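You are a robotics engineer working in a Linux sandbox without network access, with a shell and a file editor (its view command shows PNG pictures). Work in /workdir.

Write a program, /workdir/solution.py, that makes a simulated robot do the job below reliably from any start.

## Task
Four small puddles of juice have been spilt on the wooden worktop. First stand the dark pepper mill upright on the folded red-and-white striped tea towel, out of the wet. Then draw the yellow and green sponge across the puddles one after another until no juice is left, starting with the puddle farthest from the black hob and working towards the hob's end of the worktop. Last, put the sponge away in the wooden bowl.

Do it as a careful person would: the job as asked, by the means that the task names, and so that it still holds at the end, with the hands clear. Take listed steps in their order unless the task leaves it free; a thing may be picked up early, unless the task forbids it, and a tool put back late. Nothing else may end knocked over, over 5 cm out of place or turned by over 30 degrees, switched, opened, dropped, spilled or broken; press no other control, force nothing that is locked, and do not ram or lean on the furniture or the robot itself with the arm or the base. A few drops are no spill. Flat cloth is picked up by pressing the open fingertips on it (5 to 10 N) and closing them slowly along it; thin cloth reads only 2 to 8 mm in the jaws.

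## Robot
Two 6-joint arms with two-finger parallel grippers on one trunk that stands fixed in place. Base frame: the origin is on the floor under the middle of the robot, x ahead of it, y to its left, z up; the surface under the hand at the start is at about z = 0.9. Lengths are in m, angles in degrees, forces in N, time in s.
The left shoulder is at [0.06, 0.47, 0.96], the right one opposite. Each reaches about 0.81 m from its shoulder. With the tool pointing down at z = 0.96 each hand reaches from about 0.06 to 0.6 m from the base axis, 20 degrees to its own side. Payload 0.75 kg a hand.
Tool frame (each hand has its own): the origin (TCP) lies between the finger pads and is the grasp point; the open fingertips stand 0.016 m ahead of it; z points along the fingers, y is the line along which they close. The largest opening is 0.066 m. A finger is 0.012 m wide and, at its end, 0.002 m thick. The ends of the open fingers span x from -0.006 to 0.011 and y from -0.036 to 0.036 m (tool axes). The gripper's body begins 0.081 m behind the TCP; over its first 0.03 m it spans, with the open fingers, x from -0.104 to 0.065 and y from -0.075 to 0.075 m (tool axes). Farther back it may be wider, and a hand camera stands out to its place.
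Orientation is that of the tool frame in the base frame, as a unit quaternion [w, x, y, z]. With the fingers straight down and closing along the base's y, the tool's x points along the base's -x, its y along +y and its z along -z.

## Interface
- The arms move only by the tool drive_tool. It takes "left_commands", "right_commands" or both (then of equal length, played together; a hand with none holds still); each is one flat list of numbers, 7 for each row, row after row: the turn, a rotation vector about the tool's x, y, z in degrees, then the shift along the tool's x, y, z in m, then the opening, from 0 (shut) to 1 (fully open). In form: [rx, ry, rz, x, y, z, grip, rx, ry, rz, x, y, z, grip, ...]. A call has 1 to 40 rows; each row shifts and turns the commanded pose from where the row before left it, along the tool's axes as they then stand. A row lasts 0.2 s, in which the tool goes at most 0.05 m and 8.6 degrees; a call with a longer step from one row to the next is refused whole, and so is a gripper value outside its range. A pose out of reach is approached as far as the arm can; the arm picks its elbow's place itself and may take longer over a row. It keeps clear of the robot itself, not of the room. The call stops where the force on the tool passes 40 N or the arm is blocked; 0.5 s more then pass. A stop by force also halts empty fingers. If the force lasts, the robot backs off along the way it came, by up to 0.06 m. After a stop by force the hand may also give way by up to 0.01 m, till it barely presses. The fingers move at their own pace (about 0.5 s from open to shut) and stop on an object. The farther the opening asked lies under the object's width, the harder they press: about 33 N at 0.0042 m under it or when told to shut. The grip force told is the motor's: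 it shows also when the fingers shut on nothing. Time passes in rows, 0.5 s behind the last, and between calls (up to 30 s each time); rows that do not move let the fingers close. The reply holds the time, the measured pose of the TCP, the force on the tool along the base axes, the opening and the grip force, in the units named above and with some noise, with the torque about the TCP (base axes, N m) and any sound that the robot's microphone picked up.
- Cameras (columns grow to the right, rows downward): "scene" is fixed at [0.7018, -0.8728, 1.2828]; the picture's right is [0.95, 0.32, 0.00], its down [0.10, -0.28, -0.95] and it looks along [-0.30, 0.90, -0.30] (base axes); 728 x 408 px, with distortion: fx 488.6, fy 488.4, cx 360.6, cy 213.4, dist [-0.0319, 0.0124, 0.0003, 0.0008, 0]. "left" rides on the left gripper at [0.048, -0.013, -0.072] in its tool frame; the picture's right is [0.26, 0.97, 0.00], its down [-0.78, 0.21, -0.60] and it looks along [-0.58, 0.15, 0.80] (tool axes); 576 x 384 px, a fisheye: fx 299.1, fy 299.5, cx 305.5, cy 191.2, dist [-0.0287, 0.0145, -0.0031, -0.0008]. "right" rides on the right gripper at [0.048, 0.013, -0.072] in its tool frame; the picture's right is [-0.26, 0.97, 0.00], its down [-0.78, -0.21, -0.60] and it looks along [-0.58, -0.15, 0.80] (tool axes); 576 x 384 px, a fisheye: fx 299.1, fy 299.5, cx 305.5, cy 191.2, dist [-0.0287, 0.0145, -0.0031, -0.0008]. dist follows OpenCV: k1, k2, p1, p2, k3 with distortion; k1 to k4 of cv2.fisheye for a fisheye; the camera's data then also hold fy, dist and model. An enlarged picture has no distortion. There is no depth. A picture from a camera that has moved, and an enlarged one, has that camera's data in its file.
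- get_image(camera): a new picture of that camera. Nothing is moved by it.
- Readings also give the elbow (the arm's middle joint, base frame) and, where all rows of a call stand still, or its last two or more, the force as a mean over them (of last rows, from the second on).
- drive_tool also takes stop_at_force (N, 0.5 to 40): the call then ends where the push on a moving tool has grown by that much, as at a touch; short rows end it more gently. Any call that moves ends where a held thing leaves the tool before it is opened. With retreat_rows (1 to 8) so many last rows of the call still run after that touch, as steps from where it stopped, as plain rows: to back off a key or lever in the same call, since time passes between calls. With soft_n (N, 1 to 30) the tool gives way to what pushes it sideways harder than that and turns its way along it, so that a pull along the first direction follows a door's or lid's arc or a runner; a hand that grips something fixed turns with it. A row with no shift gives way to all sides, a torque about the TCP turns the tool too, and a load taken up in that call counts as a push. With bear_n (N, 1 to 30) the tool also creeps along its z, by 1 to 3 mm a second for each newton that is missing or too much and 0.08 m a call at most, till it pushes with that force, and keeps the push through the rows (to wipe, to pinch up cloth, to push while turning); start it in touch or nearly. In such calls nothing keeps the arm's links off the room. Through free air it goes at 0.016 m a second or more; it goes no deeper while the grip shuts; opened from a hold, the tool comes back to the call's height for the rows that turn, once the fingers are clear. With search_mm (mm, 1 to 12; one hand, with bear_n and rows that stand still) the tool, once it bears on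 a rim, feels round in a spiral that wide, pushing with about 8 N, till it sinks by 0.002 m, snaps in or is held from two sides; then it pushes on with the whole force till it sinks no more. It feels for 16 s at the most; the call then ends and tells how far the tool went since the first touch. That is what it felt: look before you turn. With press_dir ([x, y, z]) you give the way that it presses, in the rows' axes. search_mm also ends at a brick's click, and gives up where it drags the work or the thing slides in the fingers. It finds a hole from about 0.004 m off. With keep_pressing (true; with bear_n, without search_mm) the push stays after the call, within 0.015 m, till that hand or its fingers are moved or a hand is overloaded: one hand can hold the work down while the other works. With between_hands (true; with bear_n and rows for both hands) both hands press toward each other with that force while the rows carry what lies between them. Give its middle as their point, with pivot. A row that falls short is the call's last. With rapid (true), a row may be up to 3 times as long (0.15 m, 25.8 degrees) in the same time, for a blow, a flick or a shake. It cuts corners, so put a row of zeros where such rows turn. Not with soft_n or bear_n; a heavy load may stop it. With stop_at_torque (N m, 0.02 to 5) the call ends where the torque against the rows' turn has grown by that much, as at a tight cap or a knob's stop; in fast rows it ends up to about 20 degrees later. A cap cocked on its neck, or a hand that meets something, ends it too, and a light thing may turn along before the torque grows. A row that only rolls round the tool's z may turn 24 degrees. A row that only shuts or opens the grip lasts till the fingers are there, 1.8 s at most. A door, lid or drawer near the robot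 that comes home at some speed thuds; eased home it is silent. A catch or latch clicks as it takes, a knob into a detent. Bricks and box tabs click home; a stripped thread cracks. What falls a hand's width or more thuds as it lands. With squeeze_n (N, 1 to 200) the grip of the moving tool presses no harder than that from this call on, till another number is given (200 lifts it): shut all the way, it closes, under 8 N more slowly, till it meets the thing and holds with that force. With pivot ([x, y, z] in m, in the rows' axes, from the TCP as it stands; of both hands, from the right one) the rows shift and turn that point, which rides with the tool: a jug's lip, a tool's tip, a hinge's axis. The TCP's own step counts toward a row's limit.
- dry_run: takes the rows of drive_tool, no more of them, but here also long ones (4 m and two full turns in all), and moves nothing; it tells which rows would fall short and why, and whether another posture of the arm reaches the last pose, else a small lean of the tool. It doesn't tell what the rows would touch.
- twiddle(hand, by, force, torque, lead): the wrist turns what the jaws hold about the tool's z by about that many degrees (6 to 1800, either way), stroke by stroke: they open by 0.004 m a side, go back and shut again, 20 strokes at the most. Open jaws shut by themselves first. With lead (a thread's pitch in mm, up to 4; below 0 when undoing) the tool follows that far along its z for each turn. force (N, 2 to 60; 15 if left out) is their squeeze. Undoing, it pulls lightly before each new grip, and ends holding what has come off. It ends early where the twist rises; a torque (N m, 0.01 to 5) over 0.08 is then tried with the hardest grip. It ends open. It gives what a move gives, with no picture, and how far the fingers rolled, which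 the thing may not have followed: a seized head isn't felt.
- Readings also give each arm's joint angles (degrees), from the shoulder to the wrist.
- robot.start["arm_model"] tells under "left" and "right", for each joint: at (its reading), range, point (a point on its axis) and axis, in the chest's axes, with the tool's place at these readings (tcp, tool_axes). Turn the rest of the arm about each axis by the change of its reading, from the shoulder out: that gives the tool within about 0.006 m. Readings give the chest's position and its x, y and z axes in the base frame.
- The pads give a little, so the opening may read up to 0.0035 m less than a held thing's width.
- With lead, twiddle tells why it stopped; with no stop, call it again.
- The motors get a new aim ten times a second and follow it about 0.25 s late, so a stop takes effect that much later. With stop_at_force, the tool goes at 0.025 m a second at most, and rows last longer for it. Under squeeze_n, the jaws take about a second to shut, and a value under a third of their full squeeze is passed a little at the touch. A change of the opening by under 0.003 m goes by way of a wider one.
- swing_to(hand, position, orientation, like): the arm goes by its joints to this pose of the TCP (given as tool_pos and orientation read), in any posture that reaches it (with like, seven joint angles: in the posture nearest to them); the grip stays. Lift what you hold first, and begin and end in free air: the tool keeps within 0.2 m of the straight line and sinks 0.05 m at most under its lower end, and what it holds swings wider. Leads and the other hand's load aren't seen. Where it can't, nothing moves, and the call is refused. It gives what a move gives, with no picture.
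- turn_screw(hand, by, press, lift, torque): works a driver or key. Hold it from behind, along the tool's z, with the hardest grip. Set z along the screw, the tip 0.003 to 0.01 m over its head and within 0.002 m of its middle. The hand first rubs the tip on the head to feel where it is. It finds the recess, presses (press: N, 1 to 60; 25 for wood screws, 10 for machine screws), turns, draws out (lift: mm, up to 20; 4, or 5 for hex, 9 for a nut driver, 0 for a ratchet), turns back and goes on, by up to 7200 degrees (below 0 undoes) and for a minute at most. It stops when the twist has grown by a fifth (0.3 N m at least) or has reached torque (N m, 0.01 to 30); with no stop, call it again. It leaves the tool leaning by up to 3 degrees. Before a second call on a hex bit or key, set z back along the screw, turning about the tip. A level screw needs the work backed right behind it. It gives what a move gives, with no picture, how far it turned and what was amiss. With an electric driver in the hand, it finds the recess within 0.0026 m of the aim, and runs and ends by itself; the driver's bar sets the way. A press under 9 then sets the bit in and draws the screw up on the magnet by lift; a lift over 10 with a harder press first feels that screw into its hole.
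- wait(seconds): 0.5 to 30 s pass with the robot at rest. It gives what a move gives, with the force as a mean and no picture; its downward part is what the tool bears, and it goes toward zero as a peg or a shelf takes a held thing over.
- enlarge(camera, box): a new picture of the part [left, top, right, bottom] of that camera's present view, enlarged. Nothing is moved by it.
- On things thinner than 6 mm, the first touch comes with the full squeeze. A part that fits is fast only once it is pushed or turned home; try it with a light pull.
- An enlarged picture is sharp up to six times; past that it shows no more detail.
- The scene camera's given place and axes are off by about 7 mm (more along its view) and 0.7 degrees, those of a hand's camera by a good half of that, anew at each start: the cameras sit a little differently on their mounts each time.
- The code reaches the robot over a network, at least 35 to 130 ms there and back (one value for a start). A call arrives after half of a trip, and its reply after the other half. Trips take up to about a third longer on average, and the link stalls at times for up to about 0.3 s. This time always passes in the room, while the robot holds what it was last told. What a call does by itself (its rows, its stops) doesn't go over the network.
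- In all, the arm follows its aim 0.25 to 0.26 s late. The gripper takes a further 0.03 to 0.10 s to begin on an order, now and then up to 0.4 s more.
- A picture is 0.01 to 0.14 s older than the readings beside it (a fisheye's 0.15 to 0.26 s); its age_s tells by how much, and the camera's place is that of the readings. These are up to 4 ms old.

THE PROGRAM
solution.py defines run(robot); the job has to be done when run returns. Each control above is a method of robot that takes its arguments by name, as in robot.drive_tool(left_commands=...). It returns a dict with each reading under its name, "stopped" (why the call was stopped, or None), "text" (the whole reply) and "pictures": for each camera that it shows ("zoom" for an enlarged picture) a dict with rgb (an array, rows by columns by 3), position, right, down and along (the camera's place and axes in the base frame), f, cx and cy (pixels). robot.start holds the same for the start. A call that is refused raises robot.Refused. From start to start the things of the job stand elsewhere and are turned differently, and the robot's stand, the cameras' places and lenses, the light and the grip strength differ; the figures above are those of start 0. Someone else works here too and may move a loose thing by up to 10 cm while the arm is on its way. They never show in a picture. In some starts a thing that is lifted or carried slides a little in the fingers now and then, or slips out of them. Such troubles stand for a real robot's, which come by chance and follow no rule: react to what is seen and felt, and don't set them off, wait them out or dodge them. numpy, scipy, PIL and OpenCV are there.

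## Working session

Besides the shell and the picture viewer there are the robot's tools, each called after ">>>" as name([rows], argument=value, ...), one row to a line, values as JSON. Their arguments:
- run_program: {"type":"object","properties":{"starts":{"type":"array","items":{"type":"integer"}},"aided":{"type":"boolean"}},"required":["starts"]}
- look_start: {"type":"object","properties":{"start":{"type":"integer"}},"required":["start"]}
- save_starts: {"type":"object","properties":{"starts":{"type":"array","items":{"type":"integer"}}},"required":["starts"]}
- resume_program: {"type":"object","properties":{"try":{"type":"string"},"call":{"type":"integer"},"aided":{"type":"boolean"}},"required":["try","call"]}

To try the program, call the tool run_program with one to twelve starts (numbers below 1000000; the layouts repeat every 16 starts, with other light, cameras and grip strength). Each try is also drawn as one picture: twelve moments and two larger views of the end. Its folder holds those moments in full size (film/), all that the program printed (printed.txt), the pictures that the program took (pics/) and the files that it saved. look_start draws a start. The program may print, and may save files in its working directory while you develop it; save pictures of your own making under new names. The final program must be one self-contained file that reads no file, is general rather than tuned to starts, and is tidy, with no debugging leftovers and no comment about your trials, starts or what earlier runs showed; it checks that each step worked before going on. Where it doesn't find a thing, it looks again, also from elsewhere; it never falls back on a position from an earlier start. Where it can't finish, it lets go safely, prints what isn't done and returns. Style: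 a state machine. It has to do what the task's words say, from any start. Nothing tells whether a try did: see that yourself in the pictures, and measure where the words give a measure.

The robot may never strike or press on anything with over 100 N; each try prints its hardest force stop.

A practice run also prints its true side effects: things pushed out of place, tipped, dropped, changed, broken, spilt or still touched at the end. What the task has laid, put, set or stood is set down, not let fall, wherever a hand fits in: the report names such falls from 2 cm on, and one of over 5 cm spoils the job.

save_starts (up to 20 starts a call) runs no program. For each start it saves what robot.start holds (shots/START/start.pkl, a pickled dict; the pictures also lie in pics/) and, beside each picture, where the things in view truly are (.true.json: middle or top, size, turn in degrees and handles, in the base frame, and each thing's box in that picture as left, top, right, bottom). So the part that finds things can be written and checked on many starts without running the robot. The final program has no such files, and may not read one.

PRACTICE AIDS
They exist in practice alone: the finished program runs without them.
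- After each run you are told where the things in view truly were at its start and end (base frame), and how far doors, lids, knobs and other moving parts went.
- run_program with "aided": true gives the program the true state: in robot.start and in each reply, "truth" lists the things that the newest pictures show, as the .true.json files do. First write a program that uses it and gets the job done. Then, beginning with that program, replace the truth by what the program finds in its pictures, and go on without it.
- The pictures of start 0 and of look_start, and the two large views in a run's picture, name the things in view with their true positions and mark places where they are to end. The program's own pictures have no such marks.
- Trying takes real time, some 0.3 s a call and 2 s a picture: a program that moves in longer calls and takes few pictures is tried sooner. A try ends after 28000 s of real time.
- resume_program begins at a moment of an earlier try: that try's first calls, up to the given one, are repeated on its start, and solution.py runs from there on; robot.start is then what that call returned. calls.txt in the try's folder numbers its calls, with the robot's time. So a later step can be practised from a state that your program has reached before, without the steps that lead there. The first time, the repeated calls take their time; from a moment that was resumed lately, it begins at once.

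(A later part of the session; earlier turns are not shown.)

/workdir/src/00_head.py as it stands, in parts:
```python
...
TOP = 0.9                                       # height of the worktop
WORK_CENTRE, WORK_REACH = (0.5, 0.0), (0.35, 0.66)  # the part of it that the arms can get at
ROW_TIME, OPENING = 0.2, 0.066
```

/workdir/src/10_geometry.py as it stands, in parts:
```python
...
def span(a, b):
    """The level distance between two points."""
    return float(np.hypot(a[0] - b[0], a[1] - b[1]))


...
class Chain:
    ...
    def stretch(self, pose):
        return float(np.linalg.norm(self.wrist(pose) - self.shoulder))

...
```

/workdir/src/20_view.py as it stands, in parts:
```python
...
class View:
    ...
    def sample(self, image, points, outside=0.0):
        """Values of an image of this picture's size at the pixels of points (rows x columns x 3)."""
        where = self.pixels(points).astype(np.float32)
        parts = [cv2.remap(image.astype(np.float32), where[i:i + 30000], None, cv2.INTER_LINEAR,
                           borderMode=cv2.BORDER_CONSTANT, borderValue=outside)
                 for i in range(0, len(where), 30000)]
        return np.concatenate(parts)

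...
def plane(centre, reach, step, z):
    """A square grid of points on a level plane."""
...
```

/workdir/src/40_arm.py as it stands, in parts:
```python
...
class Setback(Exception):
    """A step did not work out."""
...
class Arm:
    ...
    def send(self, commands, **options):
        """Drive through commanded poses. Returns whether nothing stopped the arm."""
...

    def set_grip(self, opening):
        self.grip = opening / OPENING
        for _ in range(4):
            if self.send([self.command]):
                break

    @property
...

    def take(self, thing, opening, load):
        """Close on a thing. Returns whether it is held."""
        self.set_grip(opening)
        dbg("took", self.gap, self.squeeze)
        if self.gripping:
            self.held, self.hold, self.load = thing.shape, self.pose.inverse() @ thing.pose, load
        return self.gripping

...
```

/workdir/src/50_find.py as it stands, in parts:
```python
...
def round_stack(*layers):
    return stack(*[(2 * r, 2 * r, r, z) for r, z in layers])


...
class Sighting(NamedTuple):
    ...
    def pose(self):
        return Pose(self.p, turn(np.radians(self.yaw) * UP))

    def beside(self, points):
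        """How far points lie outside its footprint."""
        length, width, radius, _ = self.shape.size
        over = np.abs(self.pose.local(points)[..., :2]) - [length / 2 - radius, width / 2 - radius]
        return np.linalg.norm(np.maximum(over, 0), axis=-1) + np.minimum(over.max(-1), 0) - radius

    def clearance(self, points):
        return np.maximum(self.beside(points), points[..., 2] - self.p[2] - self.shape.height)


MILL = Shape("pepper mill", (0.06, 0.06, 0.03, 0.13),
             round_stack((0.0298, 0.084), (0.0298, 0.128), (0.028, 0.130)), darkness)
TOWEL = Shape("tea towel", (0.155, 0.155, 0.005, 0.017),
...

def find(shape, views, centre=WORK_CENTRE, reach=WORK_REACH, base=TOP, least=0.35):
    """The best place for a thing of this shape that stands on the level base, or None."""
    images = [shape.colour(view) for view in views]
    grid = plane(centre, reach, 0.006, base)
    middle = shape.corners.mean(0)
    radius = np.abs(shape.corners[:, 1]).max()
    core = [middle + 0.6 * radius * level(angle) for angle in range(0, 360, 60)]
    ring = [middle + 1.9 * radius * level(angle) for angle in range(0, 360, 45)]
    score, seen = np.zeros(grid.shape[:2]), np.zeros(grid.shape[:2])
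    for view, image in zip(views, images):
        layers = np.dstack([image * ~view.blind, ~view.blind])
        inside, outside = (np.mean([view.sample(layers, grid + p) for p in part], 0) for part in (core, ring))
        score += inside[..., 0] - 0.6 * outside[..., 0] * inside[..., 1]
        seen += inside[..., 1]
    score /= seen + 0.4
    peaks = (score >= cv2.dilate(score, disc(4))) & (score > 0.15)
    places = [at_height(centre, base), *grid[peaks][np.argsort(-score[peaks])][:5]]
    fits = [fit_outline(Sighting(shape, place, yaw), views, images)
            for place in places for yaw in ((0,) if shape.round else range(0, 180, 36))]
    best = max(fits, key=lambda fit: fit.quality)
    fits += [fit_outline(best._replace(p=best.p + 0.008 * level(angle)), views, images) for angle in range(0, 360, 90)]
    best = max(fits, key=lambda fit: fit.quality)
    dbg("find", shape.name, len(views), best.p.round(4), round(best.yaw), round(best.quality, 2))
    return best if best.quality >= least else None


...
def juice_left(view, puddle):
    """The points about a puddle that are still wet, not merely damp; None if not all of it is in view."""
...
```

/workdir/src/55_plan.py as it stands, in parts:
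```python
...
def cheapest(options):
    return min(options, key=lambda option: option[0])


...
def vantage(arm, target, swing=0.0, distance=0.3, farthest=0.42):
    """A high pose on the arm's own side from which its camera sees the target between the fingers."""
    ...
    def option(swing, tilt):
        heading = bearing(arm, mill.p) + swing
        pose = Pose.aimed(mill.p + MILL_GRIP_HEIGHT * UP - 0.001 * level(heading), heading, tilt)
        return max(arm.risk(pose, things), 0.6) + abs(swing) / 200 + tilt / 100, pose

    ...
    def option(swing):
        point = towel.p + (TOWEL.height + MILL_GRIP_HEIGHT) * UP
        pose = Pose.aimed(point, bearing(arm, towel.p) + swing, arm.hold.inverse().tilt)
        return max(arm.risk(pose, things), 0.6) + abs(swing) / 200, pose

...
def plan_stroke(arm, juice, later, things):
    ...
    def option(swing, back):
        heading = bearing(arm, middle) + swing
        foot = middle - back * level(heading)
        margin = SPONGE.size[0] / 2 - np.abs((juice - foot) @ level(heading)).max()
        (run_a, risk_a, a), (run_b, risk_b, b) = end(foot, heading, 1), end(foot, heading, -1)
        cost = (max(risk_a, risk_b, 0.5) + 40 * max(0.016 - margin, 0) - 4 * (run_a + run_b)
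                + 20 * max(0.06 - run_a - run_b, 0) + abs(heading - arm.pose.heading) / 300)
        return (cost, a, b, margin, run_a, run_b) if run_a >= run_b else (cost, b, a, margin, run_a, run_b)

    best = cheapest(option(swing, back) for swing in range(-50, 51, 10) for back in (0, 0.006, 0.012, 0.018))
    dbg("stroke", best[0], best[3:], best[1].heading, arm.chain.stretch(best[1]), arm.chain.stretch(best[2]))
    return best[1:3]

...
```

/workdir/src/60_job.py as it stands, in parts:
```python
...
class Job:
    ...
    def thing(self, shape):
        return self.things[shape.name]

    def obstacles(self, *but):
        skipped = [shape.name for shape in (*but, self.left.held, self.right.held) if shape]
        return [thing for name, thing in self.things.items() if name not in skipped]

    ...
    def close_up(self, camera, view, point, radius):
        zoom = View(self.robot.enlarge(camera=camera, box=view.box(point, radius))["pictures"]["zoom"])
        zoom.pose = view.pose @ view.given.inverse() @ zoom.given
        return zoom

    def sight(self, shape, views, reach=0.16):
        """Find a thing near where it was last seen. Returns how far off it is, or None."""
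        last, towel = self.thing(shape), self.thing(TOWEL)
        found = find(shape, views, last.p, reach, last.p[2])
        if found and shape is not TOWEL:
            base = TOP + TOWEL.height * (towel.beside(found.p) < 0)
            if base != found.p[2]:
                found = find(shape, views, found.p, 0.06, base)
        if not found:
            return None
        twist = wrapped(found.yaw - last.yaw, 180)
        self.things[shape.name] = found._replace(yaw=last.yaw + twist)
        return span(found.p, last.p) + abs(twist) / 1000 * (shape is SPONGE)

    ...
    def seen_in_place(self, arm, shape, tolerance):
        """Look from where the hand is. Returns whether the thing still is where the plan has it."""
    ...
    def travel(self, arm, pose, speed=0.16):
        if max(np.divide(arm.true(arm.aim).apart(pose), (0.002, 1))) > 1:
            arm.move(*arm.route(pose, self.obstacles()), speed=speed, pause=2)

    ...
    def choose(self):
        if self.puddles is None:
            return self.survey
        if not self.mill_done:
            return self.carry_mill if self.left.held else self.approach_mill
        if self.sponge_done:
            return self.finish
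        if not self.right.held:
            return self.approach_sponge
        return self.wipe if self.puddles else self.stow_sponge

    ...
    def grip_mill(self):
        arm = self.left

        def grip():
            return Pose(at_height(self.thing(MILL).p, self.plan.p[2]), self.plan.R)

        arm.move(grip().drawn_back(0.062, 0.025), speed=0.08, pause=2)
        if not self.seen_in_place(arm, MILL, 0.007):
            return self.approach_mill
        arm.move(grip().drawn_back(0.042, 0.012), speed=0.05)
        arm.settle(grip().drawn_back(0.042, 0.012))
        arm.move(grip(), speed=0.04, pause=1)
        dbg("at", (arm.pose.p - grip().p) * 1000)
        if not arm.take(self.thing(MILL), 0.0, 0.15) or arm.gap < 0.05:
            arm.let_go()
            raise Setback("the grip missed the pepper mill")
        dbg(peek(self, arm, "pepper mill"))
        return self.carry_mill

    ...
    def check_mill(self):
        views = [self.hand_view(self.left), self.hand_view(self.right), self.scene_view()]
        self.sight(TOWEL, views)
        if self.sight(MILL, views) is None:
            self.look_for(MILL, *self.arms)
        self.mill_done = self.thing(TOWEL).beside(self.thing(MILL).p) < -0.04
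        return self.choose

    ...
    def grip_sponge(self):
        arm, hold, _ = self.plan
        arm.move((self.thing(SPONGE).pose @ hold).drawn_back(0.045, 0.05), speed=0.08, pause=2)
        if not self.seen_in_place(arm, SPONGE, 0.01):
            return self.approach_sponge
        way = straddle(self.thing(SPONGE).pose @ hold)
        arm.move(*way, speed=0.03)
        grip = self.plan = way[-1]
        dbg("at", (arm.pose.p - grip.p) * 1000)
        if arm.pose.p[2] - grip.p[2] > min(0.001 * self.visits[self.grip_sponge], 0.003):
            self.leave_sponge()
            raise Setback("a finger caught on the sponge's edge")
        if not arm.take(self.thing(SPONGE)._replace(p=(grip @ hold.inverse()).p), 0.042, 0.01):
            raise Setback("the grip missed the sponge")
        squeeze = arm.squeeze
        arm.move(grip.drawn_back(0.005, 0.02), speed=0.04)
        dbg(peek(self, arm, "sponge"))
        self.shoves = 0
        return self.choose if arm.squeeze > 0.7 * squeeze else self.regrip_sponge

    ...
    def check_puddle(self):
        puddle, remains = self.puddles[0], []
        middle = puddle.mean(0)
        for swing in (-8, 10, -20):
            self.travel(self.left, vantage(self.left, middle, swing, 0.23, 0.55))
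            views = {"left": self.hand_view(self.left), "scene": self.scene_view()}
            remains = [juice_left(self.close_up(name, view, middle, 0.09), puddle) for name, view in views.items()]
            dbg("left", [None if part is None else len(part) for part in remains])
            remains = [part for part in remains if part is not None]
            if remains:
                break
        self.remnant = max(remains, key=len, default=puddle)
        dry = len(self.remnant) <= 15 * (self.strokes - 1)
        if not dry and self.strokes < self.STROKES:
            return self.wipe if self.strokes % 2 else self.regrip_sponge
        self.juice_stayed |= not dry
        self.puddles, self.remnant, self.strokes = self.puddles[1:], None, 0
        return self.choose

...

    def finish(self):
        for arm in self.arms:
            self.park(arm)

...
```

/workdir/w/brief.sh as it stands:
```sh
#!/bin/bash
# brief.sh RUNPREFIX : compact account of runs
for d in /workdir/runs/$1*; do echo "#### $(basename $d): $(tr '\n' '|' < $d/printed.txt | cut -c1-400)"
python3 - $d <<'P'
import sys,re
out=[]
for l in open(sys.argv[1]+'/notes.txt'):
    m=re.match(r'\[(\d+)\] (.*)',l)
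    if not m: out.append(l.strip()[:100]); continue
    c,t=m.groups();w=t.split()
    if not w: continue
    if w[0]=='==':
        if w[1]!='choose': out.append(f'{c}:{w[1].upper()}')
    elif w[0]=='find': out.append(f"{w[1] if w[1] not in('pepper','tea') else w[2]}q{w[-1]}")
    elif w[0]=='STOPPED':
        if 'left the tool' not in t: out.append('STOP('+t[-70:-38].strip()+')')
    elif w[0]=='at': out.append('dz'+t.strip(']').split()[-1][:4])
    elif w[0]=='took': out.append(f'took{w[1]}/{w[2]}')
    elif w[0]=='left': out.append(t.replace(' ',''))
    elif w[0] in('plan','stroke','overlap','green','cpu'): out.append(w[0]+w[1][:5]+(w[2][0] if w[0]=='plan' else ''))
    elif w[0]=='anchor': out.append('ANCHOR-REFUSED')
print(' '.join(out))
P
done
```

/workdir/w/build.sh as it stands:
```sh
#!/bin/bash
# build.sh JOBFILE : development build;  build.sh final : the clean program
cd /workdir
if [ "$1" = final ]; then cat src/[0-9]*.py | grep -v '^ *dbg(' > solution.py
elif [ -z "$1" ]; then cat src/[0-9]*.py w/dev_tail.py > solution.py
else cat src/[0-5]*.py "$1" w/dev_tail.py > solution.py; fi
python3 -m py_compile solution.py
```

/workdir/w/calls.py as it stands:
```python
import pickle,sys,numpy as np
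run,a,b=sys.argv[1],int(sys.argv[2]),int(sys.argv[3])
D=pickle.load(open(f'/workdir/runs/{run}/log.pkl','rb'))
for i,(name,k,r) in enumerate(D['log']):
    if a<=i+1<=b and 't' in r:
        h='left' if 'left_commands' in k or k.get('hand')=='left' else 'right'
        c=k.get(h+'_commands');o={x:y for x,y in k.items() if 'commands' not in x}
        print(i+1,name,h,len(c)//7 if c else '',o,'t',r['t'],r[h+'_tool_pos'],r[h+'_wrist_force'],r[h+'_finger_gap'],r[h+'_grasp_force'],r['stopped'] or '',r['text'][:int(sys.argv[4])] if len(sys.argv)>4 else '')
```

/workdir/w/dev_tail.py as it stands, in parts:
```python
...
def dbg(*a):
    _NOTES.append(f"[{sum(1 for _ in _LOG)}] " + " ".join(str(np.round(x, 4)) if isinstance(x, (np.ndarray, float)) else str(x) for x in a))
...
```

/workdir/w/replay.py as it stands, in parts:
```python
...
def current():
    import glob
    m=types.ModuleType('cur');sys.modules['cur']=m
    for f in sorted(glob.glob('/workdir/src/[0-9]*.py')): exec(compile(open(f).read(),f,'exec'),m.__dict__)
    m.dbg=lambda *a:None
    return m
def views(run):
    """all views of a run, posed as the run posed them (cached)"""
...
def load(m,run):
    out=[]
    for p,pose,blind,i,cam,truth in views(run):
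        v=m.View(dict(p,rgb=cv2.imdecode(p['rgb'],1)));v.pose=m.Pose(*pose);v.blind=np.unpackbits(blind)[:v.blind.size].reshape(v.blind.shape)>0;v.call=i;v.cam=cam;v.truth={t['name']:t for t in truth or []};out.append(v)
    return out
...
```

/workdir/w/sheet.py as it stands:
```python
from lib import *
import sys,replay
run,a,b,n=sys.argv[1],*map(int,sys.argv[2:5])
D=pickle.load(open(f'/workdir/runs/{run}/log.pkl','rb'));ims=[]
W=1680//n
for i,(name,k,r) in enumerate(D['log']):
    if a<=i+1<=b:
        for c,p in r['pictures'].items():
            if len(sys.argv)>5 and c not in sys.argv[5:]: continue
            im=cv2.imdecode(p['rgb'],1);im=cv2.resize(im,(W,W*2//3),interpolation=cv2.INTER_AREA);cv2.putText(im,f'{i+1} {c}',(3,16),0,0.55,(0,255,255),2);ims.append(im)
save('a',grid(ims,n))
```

View /workdir/w/a.png

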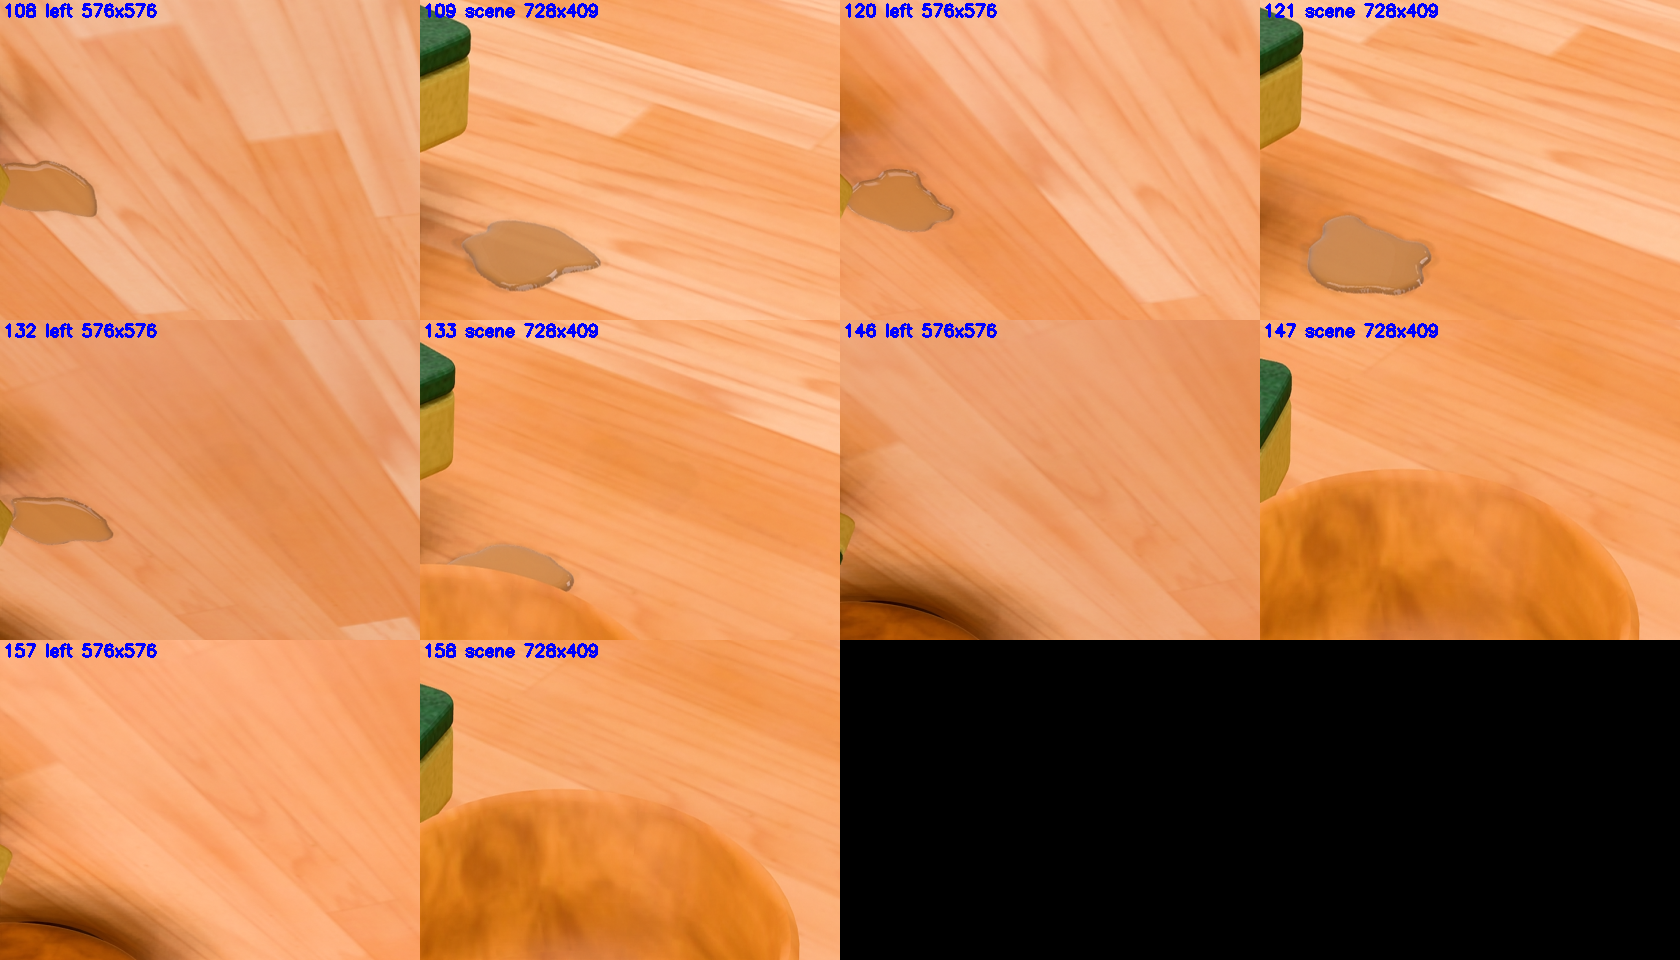

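```bash
cd /workdir && python3 w/calls.py 015_start8 66 90 | cut -c1-210; python3 - <<'E'
import pickle
D=pickle.load(open('/workdir/runs/015_start8/log.pkl','rb'))['log']
for i in (69,75,78): print(D[i][2]['text'][:330].replace('\n',' | '))
E
grep -c "left the tool" runs/01[1-5]*/notes.txt
```

```text
66 drive_tool right 4 {} t 143.4 [0.6148, -0.1865, 0.9465] [4.0, 4.1, 6.3] 0.0659 0.0  
67 drive_tool right 3 {} t 144.7 [0.6166, -0.1791, 0.9459] [-21.0, -19.2, -2.5] 0.0659 0.0  
68 drive_tool right 11 {} t 147.5 [0.6148, -0.1725, 0.9417] [-13.0, -11.8, 0.5] 0.0659 0.0  
69 drive_tool right 4 {} t 149.0 [0.6128, -0.1734, 0.9233] [3.7, 3.2, 5.4] 0.0659 0.0  
70 drive_tool right 1 {} t 150.5 [0.6133, -0.1738, 0.9236] [4.0, 2.1, 0.5] 0.045 6.3 stopped in row 1 (right hand): the held thing left the tool; the commanded pose is now the measured one 
71 swing_to right  {'hand': 'right', 'position': [0.6152252728287062, -0.17215873388428904, 0.9433648494741593], 'orientation': [0.40298369819188684, 0.21081097113365604, 0.8878605834978673, -0.0697600008034815
72 drive_tool right 1 {} t 152.6 [0.6138, -0.1735, 0.9255] [5.6, 3.5, 2.4] 0.0446 7.1 stopped in row 1 (right hand): the held thing left the tool; the commanded pose is now the measured one 
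73 swing_to right  {'hand': 'right', 'position': [0.6156745365546583, -0.1719029770220944, 0.9452924707569241], 'orientation': [0.4036125351756836, 0.2136147692910148, 0.8870669277184303, -0.06766030991644334],
74 swing_to right  {'hand': 'right', 'position': [0.615878824159126, -0.17149944777908788, 0.9451115833717924], 'orientation': [0.4036476728722902, 0.2136193028931956, 0.8871253088201213, -0.06666360376557852],
75 drive_tool right 1 {} t 156.9 [0.6139, -0.1729, 0.9259] [0.7, 0.7, 0.4] 0.0486 6.4  
76 drive_tool right 4 {} t 157.8 [0.614, -0.1729, 0.9266] [1.5, 0.9, 0.1] 0.0466 5.8 stopped in row 2 (right hand): the held thing left the tool; the commanded pose is now the measured one 
77 swing_to right  {'hand': 'right', 'position': [0.6158874429611527, -0.17127567222952966, 0.9467510028166746], 'orientation': [0.40382483988409024, 0.21769420001596124, 0.8861532697110888, -0.0653231701033095
78 drive_tool right 7 {} t 160.7 [0.6121, -0.1705, 0.9382] [6.3, 7.2, 3.3] 0.0401 7.8 stopped in row 5 (right hand): the held thing left the tool; the commanded pose is now the measured one 
79 swing_to right  {'hand': 'right', 'position': [0.613687826231569, -0.16912312695822146, 0.9583192256909298], 'orientation': [0.40195967699017127, 0.21670930971187757, 0.8875259481797793, -0.06134479982641134
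80 swing_to right  {'hand': 'right', 'position': [0.6132995420850043, -0.1686123761545224, 0.9579178697966123], 'orientation': [0.4007982092538213, 0.21659176852243692, 0.8881508985129353, -0.06030574382195294]
81 drive_tool right 23 {} t 164.7 [0.6081, -0.1673, 0.9408] [-19.1, -15.9, -1.4] 0.0444 6.8 stopped in row 3 (right hand): the held thing left the tool; the commanded pose is now the measured one 
82 swing_to right  {'hand': 'right', 'position': [0.6096454965164368, -0.1659444234421769, 0.9608034072657966], 'orientation': [0.4009044599593603, 0.20857421500034884, 0.8903383527142826, -0.055407837962687494
83 drive_tool right 40 {} t 174.3 [0.3655, 0.0259, 0.9444] [-10.1, -14.0, -0.8] 0.043 6.7  
84 drive_tool right 3 {} t 175.6 [0.3621, 0.0283, 0.9457] [-5.9, -6.9, 1.2] 0.043 7.2  
85 drive_tool right 4 {} t 177.0 [0.3648, 0.0315, 0.9187] [2.8, 2.0, 7.3] 0.0434 7.2  
86 drive_tool right 12 {} t 180.1 [0.4684, 0.0015, 0.919] [-16.3, -12.5, 1.7] 0.0433 7.5  
88 drive_tool right 12 {} t 183.3 [0.3649, 0.031, 0.9208] [12.6, 14.0, -3.8] 0.0433 6.8  
89 drive_tool right 4 {} t 184.8 [0.3637, 0.0259, 0.9504] [-2.2, -1.3, -9.7] 0.0431 6.8  
90 drive_tool right 10 {} t 188.3 [0.3471, -0.1056, 0.9538] [9.2, 11.8, -4.0] 0.0431 6.7  
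t: 150.5 | left_tool_pos: [0.2559, 0.5198, 1.1721] | left_orientation: [0.069, -0.013, 0.997, -0.014] | left_wrist_force: [0.7, 1.1, 4.1] | left_mean force: [-1.79, -1.19, -1.89] | left_wrist_torque: [-0.09, 0.36, -0.03] | left_finger_gap: 0.066 | left_grasp_force: 0.1 | left_joint angles: [-18.2, -29.9, 0.0, 96.3, 4.1, 106.5, -15.3] | left_elbow
t: 157.8 | left_tool_pos: [0.2559, 0.5199, 1.1717] | left_orientation: [0.069, -0.013, 0.997, -0.014] | left_wrist_force: [1.5, 0.0, 2.6] | left_wrist_torque: [-0.04, 0.19, -0.02] | left_finger_gap: 0.066 | left_grasp_force: 0.2 | left_joint angles: [-18.2, -29.9, 0.0, 96.4, 4.1, 106.4, -15.3] | left_elbow: [-0.0336, 0.4361, 1.2517] | right_tool_
t: 161.6 | left_tool_pos: [0.256, 0.5199, 1.1716] | left_orientation: [0.069, -0.014, 0.997, -0.014] | left_wrist_force: [0.9, -0.4, 1.3] | left_wrist_torque: [-0.07, 0.18, 0.0] | left_finger_gap: 0.066 | left_grasp_force: 0.2 | left_joint angles: [-18.2, -29.9, 0.0, 96.4, 4.1, 106.4, -15.3] | left_elbow: [-0.0336, 0.4361, 1.2517] | right_tool_po
runs/011_start13/notes.txt:0
runs/011_start7/notes.txt:0
runs/012_start13/notes.txt:0
runs/012_start7/notes.txt:0
runs/013_start13/notes.txt:5
runs/013_start14/notes.txt:4
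runs/013_start3/notes.txt:6
runs/014_start13/notes.txt:6
runs/014_start14/notes.txt:12
runs/015_start15/notes.txt:0
runs/015_start2/notes.txt:0
runs/015_start6/notes.txt:0
runs/015_start8/notes.txt:7
```

```bash
cd /workdir && python3 - <<'E'
import re
def sub(p,a,b,n=1):
    s=open(p).read();assert s.count(a)>=1,(p,a);open(p,'w').write(s.replace(a,b))
sub('src/50_find.py','round_stack((0.0298, 0.084), (0.0298, 0.128), (0.028, 0.130))','round_stack((0.0294, 0.0813), (0.0294, 0.127), (0.0275, 0.129))')
sub('src/50_find.py','''def find(shape, views, centre=WORK_CENTRE, reach=WORK_REACH, base=TOP, least=0.35):
    """The best place for a thing of this shape that stands on the level base, or None."""''','''def find(shape, views, centre=WORK_CENTRE, reach=WORK_REACH, base=TOP):
    """The best place for a thing of this shape on the level base, or None. Right at centre a faint match will do."""''')
sub('src/50_find.py','return best if best.quality >= least else None','return best if best.quality >= (0.22 if span(best.p, centre) < 0.01 else 0.35) else None')
sub('src/55_plan.py','''return (cost, a, b, margin, run_a, run_b) if run_a >= run_b else (cost, b, a, margin, run_a, run_b)

    best = cheapest(option(swing, back) for swing in range(-50, 51, 10) for back in (0, 0.006, 0.012, 0.018))
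    dbg("stroke", best[0], best[3:], best[1].heading, arm.chain.stretch(best[1]), arm.chain.stretch(best[2]))
    return best[1:3]''','''return (cost, a, b) if run_a >= run_b else (cost, b, a)

    return cheapest(option(swing, back) for swing in range(-50, 51, 10) for back in (0, 0.006, 0.012, 0.018))[1:]''')
sub('src/40_arm.py','''    def set_grip(self, opening):
        self.grip = opening / OPENING
        for _ in range(4):
            if self.send([self.command]):
                break
''','''    def set_grip(self, opening, **options):
        self.grip = opening / OPENING
        for _ in range(4):
            if self.send([self.command], **options):
                break
''')
sub('src/40_arm.py','''    def take(self, thing, opening, load):
        """Close on a thing. Returns whether it is held."""
        self.set_grip(opening)
''','''    def take(self, thing, squeeze, load):
        """Close on a thing with this force. Returns whether it is held."""
        self.set_grip(0.0, squeeze_n=squeeze)
        self.send([self.command] * 3)
''')
sub('src/60_job.py','arm.take(self.thing(MILL), 0.0, 0.15)','arm.take(self.thing(MILL), 200, 0.15)')
sub('src/60_job.py','''.p), 0.042, 0.01):
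            raise Setback("the grip missed the sponge")
        squeeze = arm.squeeze
''','''.p), 7.5, 0.01):
            raise Setback("the grip missed the sponge")
        gap = arm.gap
''')
sub('src/60_job.py','return self.choose if arm.squeeze > 0.7 * squeeze else self.regrip_sponge','return self.choose if arm.gap > gap - 0.008 else self.regrip_sponge')
sub('src/60_job.py','self.seen_in_place(arm, MILL, 0.007)','self.seen_in_place(arm, MILL, 0.009 + 0.001 * self.visits[self.grip_mill])')
sub('src/60_job.py','''            remains = [juice_left(self.close_up(name, view, middle, 0.09), puddle) for name, view in views.items()]
''','''            remains = [juice_left(self.close_up(name, view, middle, 0.09), puddle)
                       for name, view in views.items() if self.in_plain_view(view, puddle)]
''')
sub('src/60_job.py','''    def sight(self, shape''','''    def in_plain_view(self, view, points):
        rays = np.linspace(points[::5], view.pose.p, 60)
        return all(thing.clearance(rays).min() > 0.003 for thing in self.obstacles())

    def sight(self, shape''')
sub('src/60_job.py','''        if self.sponge_done:
            return self.finish
''','''        if self.sponge_done:
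            return self.inspect
''')
sub('src/60_job.py','''    def finish(self):
''','''    def inspect(self):
        """See that the pepper mill still stands on the towel."""
        self.travel(self.left, vantage(self.left, self.thing(MILL).p, -20))
        self.check_mill()
        return self.finish if self.mill_done else self.choose

    def finish(self):
''')
E
w/build.sh; cd w; cat > t_b.py <<'E'
from lib import *
import replay
m=replay.current()
for run in ('015_start2','015_start8','013_start3'):
    A=replay.load(m,run);L=[v for v in A if v.cam=='left' and v.fisheye][-4:]
    bowl=m.find(m.BOWL,A[:11])
    for view in L:
        red, green, _ = view.tones
        g = m.plane(bowl.p, 0.07, 0.002, m.TOP + 0.055)
        inside = (view.sample((green - red > 0.15) & ~view.blind, g) > 0.5) & (bowl.beside(g) < -0.005)
        print(run,view.call,inside.sum()*4,end='; ')
    print()
E
python3 t_b.py
```

```text
015_start2 206 0; 015_start2 211 0; 015_start2 223 6212; 015_start2 225 6116; 
015_start8 133 0; 015_start8 137 0; 015_start8 149 7864; 015_start8 151 7728; 
013_start3 270 0; 013_start3 282 0; 013_start3 287 0; 013_start3 292 0; 
```

>>> run_program(starts=[22,47,10,11], aided=true)

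```text
start 22: the program ran to its end; ended at 481 s after 264 calls; force stops 0; side effects: none; picture: runs/016_start22/film.png
truly, at the start (base frame, m): pepper mill middle [0.632, 0.172, 0.937], turned -40.0 degrees; folded tea towel middle [0.355, 0.323, 0.908], turned -15.0 degrees; sponge middle [0.64, 0.052, 0.916]; wooden bowl middle [0.618, -0.358, 0.931], turned -89.0 degrees
truly, at the end (base frame, m): pepper mill middle [0.345, 0.324, 0.954], turned -40.0 degrees; folded tea towel middle [0.355, 0.323, 0.908], turned -15.0 degrees; sponge middle [0.614, -0.361, 0.938]; wooden bowl middle [0.618, -0.358, 0.931], turned -89.0 degrees; head of the pepper mill middle [0.345, 0.324, 1.021], turned to 0.0 degrees (shut 0.0, open 360.0); top of the pepper mill middle [0.345, 0.324, 0.989], turned -40.0 degrees; kitchen scale tare button middle [0.584, -0.625, 0.919], slid to -0.0 (shut 0.0, open 0.002)
truly, parts that move: head of the pepper mill turns from 0 (shut) to 360 (open) degrees: 0 at the start, 0 to 0 on the way, 0 at the end; kitchen scale tare button slides from 0 (shut) to 2 (open) mm: -0 at the start, -0 to -0 on the way, -0 at the end; right double base unit door turns from 0 (shut) to 108 (open) degrees: 0 at the start, 0 to 0 on the way, 0 at the end; top drawer slides from 0 (shut) to 495 (open) mm: 0 at the start, 0 to 0 on the way, 0 at the end
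Not done: not all juice is wiped up.

start 47: the program ran to its end; ended at 348 s after 175 calls; force stops 0; side effects: sponge was let fall 5 cm into its place; picture: runs/016_start47/film.png
truly, at the start (base frame, m): pepper mill middle [0.582, 0.122, 0.937], turned -40.0 degrees; folded tea towel middle [0.395, 0.262, 0.908], turned 123.0 degrees; sponge middle [0.571, -0.17, 0.916]; wooden bowl middle [0.485, -0.428, 0.931], turned 175.0 degrees; head of the pepper mill middle [0.582, 0.122, 1.004], turned to 0.0 degrees (shut 0.0, open 360.0); top of the pepper mill middle [0.582, 0.122, 0.972], turned -40.0 degrees
truly, at the end (base frame, m): pepper mill middle [0.394, 0.26, 0.954], turned -40.0 degrees; folded tea towel middle [0.395, 0.262, 0.908], turned 123.0 degrees; sponge middle [0.493, -0.444, 0.945]; wooden bowl middle [0.485, -0.428, 0.931], turned 175.0 degrees; head of the pepper mill middle [0.394, 0.26, 1.021], turned to -0.0 degrees (shut 0.0, open 360.0); kitchen scale tare button middle [0.534, -0.675, 0.919], slid to -0.0 (shut 0.0, open 0.002)
truly, parts that move: head of the pepper mill turns from 0 (shut) to 360 (open) degrees: 0 at the start, 0 to 0 on the way, -0 at the end; kitchen scale tare button slides from 0 (shut) to 2 (open) mm: -0 at the start, -0 to -0 on the way, -0 at the end; right double base unit door turns from 0 (shut) to 108 (open) degrees: 0 at the start, 0 to 0 on the way, 0 at the end
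grip_sponge: a finger caught on the sponge's edge
approach_sponge: the sponge is out of reach
approach_sponge: the sponge is out of reach
approach_sponge: the sponge is out of reach
approach_sponge: the sponge is out of reach
approach_sponge: the sponge is out of reach
approach_sponge: the sponge is out of reach
approach_sponge: the sponge is out of reach
approach_sponge: the sponge is out of reach
approach_sponge: the sponge is out of reach
approach_sponge: the sponge is out of reach
approach_sponge: the sponge is out of reach
approach_sponge: the sponge is out of reach
approach_sponge: the sponge is out of reach
approach_sponge: the sponge is out of reach
approach_sponge: the sponge is out of reach
approach_sponge: the sponge is out of reach
approach_sponge: the sponge is out of reach
approach_sponge: the sponge is out of reach
approach_sponge: the sponge is out of reach
approach_sponge: the sponge is out of reach
approach_sponge: the sponge is out of reach
Not done: the sponge is not in the bowl.

start 10: the program ran to its end; ended at 294 s after 151 calls; force stops 0; side effects: none; picture: runs/016_start10/film.png
truly, at the start (base frame, m): pepper mill middle [0.582, 0.222, 0.937], turned -40.0 degrees; folded tea towel middle [0.335, 0.4, 0.908], turned -99.0 degrees; sponge middle [0.541, -0.086, 0.916]; wooden bowl middle [0.489, -0.314, 0.931], turned 101.0 degrees
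truly, at the end (base frame, m): pepper mill middle [0.34, 0.399, 0.954], turned -29.0 degrees; folded tea towel middle [0.335, 0.4, 0.908], turned -99.0 degrees; sponge middle [0.484, -0.315, 0.939]; wooden bowl middle [0.489, -0.314, 0.931], turned 101.0 degrees; head of the pepper mill middle [0.34, 0.399, 1.021], turned to 0.0 degrees (shut 0.0, open 360.0); kitchen scale tare button middle [0.534, -0.575, 0.919], slid to -0.0 (shut 0.0, open 0.002); ramekin middle [0.57, -0.71, 0.923], turned -90.0 degrees; kitchen scale middle [0.62, -0.52, 0.909], turned -90.0 degrees
truly, parts that move: head of the pepper mill turns from 0 (shut) to 360 (open) degrees: 0 at the start, 0 to 0 on the way, 0 at the end; kitchen scale tare button slides from 0 (shut) to 2 (open) mm: -0 at the start, -0 to -0 on the way, -0 at the end; right double base unit door turns from 0 (shut) to 108 (open) degrees: 0 at the start, 0 to 0 on the way, 0 at the end
Done.

start 11: the program ran to its end; ended at 334 s after 178 calls; force stops 0; side effects: none; picture: runs/016_start11/film.png
truly, at the start (base frame, m): pepper mill middle [0.582, 0.272, 0.937], turned -40.0 degrees; folded tea towel middle [0.357, 0.408, 0.908], turned -158.0 degrees; sponge middle [0.618, 0.003, 0.916]; wooden bowl middle [0.584, -0.244, 0.931], turned -89.0 degrees; head of the pepper mill middle [0.582, 0.272, 1.004], turned to 0.0 degrees (shut 0.0, open 360.0); tied bunch of rosemary middle [0.659, 0.323, 1.055], turned -89.0 degrees; faceted glass middle [0.672, 0.313, 0.948], turned -40.0 degrees
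truly, at the end (base frame, m): pepper mill middle [0.349, 0.399, 0.954], turned -33.0 degrees; folded tea towel middle [0.357, 0.408, 0.908], turned -158.0 degrees; sponge middle [0.58, -0.245, 0.937]; wooden bowl middle [0.584, -0.244, 0.931], turned -89.0 degrees; head of the pepper mill middle [0.349, 0.399, 1.021], turned to -0.0 degrees (shut 0.0, open 360.0); kitchen scale tare button middle [0.534, -0.525, 0.919], slid to -0.0 (shut 0.0, open 0.002); ramekin middle [0.57, -0.66, 0.923], turned -90.0 degrees; kitchen scale middle [0.62, -0.47, 0.909], turned -90.0 degrees
truly, parts that move: head of the pepper mill turns from 0 (shut) to 360 (open) degrees: 0 at the start, 0 to 0 on the way, -0 at the end; kitchen scale tare button slides from 0 (shut) to 2 (open) mm: -0 at the start, -0 to -0 on the way, -0 at the end; right double base unit door turns from 0 (shut) to 108 (open) degrees: 0 at the start, 0 to 0 on the way, 0 at the end
grip_sponge: a finger caught on the sponge's edge
grip_sponge: a finger caught on the sponge's edge
Done.
```

```bash
cd /workdir && w/brief.sh 016
```

```text
#### 016_start10: Done.|
2:SURVEY millq0.66 towelq0.59 spongeq0.8 bowlq0.87 27:APPROACH_MILL millq0.59 30:GRIP_MILL millq0.96 dz-0.1 took0.0555/28.6 37:CARRY_MILL towelq0.68 44:PLACE_MILL 57:CHECK_MILL towelq0.45 millq0.66 60:APPROACH_SPONGE plan0.543r spongeq0.86 63:GRIP_SPONGE spongeq0.76 dz-2.6 took0.0533/4.9 74:WIPE 83:CHECK_PUDDLE left[0,0] 88:WIPE 95:CHECK_PUDDLE left[0,0] 100:WIPE 107:CHECK_PUDDLE left[0,0] 112:WIPE 121:CHECK_PUDDLE left[0] 125:STOW_SPONGE bowlq0.84 bowlq0.92 overlap0.285 142:CHECK_SPONGE bowlq0.66 green5316 146:INSPECT towelq0.45 millq0.74 150:FINISH cpu93.08
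#### 016_start11: grip_sponge: a finger caught on the sponge's edge|grip_sponge: a finger caught on the sponge's edge|Done.|
2:SURVEY millq0.75 towelq0.58 spongeq0.97 bowlq0.82 27:APPROACH_MILL millq0.72 30:GRIP_MILL millq0.9 dz1.48 took0.0556/33.3 37:CARRY_MILL towelq0.57 44:PLACE_MILL 57:CHECK_MILL towelq0.34 millq0.7 60:APPROACH_SPONGE plan0.635r spongeq1.0 63:GRIP_SPONGE spongeq0.97 dz1.25 overlap0.006 74:RECOVER 75:APPROACH_SPONGE plan0.607r spongeq0.97 77:GRIP_SPONGE spongeq0.97 dz3.17 overlap0.007 88:RECOVER 89:APPROACH_SPONGE plan0.544r spongeq0.97 91:GRIP_SPONGE spongeq0.97 dz-3.7 took0.0515/4.1 102:WIPE 109:CHECK_PUDDLE left[0,0] 114:WIPE 121:CHECK_PUDDLE left[0,0] 126:WIPE 133:CHECK_PUDDLE left[0,0] 138:WIPE 145:CHECK_PUDDLE left[0,0] 150:STOW_SPONGE bowlq0.91 bowlq0.81 overlap0.273 167:CHECK_SPONGE bowlq0.69 green6228 172:INSPECT towelq0.33 millq0.75 176:FINISH cpu105.9
#### 016_start22: Not done: not all juice is wiped up.|
2:SURVEY millq0.51 towelq0.52 spongeq0.8 bowlq0.86 27:APPROACH_MILL millq0.46 30:GRIP_MILL millq0.93 dz-1.3 took0.0556/32.9 37:CARRY_MILL towelq0.59 44:PLACE_MILL 58:CHECK_MILL towelq0.33 millq0.58 61:APPROACH_SPONGE plan2.468r spongeq0.95 64:SHOVE_SPONGE spongeq0.89 spongeq0.93 74:APPROACH_SPONGE plan0.438r spongeq0.92 76:GRIP_SPONGE spongeq0.94 dz-3.8 took0.0516/5.0 87:WIPE 94:CHECK_PUDDLE left[0,1234] 99:WIPE 106:CHECK_PUDDLE left[0,1213] 110:REGRIP_SPONGE overlap0.087 118:APPROACH_SPONGE plan0.414r spongeq0.89 121:GRIP_SPONGE spongeq0.92 dz-2.6 took0.0498/5.0 132:WIPE 139:CHECK_PUDDLE left[0,1226] 144:WIPE 151:CHECK_PUDDLE left[0,1233] 155:REGRIP_SPONGE overlap0.086 163:APPROACH_SPONGE plan0.413r spongeq0.9 166:GRIP_SPONGE spongeq0.88 dz-2.8 took0.0515/5.0 177:WIPE 184:CHECK_PUDDLE left[0,1268] 189:WIPE 196:CHECK_PUDDLE left[0,1001] 201:WIPE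 208:CHECK_PUDDLE left[0,None] 212:WIPE 219:CHECK_PUDDLE left[0,None] 224:WIPE 231:CHECK_PUDDLE left[0,None] 236:STOW_SPONGE bowlq0.9 bowlq0.85 overlap0.361 254:CHECK_SPONGE bowlq0.73 green5468 258:INSPECT towelq0.4 millq0.57 262:FINISH cpu137.0
#### 016_start47: grip_sponge: a finger caught on the sponge's edge|approach_sponge: the sponge is out of reach|approach_sponge: the sponge is out of reach|approach_sponge: the sponge is out of reach|approach_sponge: the sponge is out of reach|approach_sponge: the sponge is out of reach|approach_sponge: the sponge is out of reach|approach_sponge: the sponge is out of reach|approach_sponge: the sponge is out of reac
2:SURVEY millq0.68 towelq0.63 spongeq0.85 bowlq0.85 27:APPROACH_MILL millq0.6 30:GRIP_MILL millq0.94 dz-1.8 took0.0563/32.6 37:CARRY_MILL towelq0.65 44:PLACE_MILL 58:CHECK_MILL towelq0.34 millq0.67 61:APPROACH_SPONGE plan0.0r spongeq0.73 64:GRIP_SPONGE spongeq0.92 dz3.26 overlap0.252 75:RECOVER 76:APPROACH_SPONGE plan0.0r spongeq0.92 78:APPROACH_SPONGE plan0.0r spongeq0.91 80:GRIP_SPONGE spongeq0.87 dz-1.0 took0.0518/4.9 91:WIPE 98:CHECK_PUDDLE left[0,0] 103:WIPE 110:CHECK_PUDDLE left[0,0] 115:WIPE 122:CHECK_PUDDLE left[0,0] 127:WIPE 134:CHECK_PUDDLE left[0] 138:STOW_SPONGE bowlq0.88 bowlq0.94 overlap0.422 155:CHECK_SPONGE bowlq0.35 green0 spongeq0.0 spongeq0.0 spongeq0.46 173:APPROACH_SPONGE 173:RECOVER 173:APPROACH_SPONGE 173:RECOVER 173:APPROACH_SPONGE 173:RECOVER 173:APPROACH_SPONGE 173:RECOVER 173:APPROACH_SPONGE 173:RECOVER 173:APPROACH_SPONGE 173:RECOVER 173:APPROACH_SPONGE 173:RECOVER 173:APPROACH_SPONGE 173:RECOVER 173:APPROACH_SPONGE 173:RECOVER 173:APPROACH_SPONGE 173:RECOVER 173:APPROACH_SPONGE 173:RECOVER 173:APPROACH_SPONGE 173:RECOVER 173:APPROACH_SPONGE 173:RECOVER 173:APPROACH_SPONGE 173:RECOVER 173:APPROACH_SPONGE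 173:RECOVER 173:APPROACH_SPONGE 173:RECOVER 173:APPROACH_SPONGE 173:RECOVER 173:APPROACH_SPONGE 173:RECOVER 173:APPROACH_SPONGE 173:RECOVER 173:APPROACH_SPONGE 173:RECOVER 173:APPROACH_SPONGE 173:RECOVER 173:GIVE_UP cpu131.3
```

```bash
cd /workdir && python3 w/calls.py 016_start47 146 160 | cut -c1-130; grep -n "^\[14[5-9]\]\|^\[15[0-6]\]" runs/016_start47/notes.txt | cut -c1-330; python3 w/sheet.py 016_start47 147 160 3
```

```text
147 drive_tool right 8 {} t 274.9 [0.4816, -0.4293, 1.0217] [-13.7, -1.7, -6.3] 0.05 4.3  
148 drive_tool right 11 {} t 277.7 [0.4793, -0.4283, 0.9536] [0.9, 1.1, 6.4] 0.05 4.8  
150 drive_tool right 1 {} t 278.7 [0.4788, -0.4285, 0.9525] [-3.2, -0.4, 1.7] 0.0663 0.1  
152 drive_tool right 7 {} t 280.8 [0.4808, -0.4287, 0.9862] [-0.2, 0.9, -10.1] 0.0663 0.1  
155 drive_tool right 5 {} t 282.6 [0.461, -0.4317, 1.0257] [0.5, 0.3, -9.9] 0.0663 0.1  
156 drive_tool right 12 {} t 286.2 [0.2584, -0.5277, 1.1718] [2.1, 0.5, -8.6] 0.0663 0.0  
80:[146] find bowl 2 [ 0.4827 -0.4233  0.9   ] 0 0.94
81:[146] release [ 0.4774 -0.4237  0.9568] 6.3075 25.9575
82:[149] ({'centre': [0.488, -0.43, 0.943], 'corners': [[0.536, -0.456, 0.949], [0.531, -0.396, 0.948], [0.44, -0.404, 0.939], [0.446, -0.465, 0.938]], 'top_z': 0.966}, array([ 0.4774, -0.4254,  0.9553]), 0.05, 4.8)
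83:[154] overlap 0.4221 ({'centre': [0.483, -0.425, 0.946], 'corners': [[0.529, -0.394, 0.947], [0.44, -0.39, 0.947], [0.436, -0.455, 0.944], [0.526, -0.459, 0.945]], 'top_z': 0.974}, array([ 0.4787, -0.425 ,  0.9878]), 0.0663, 0.1)
84:[155] == check_sponge
```

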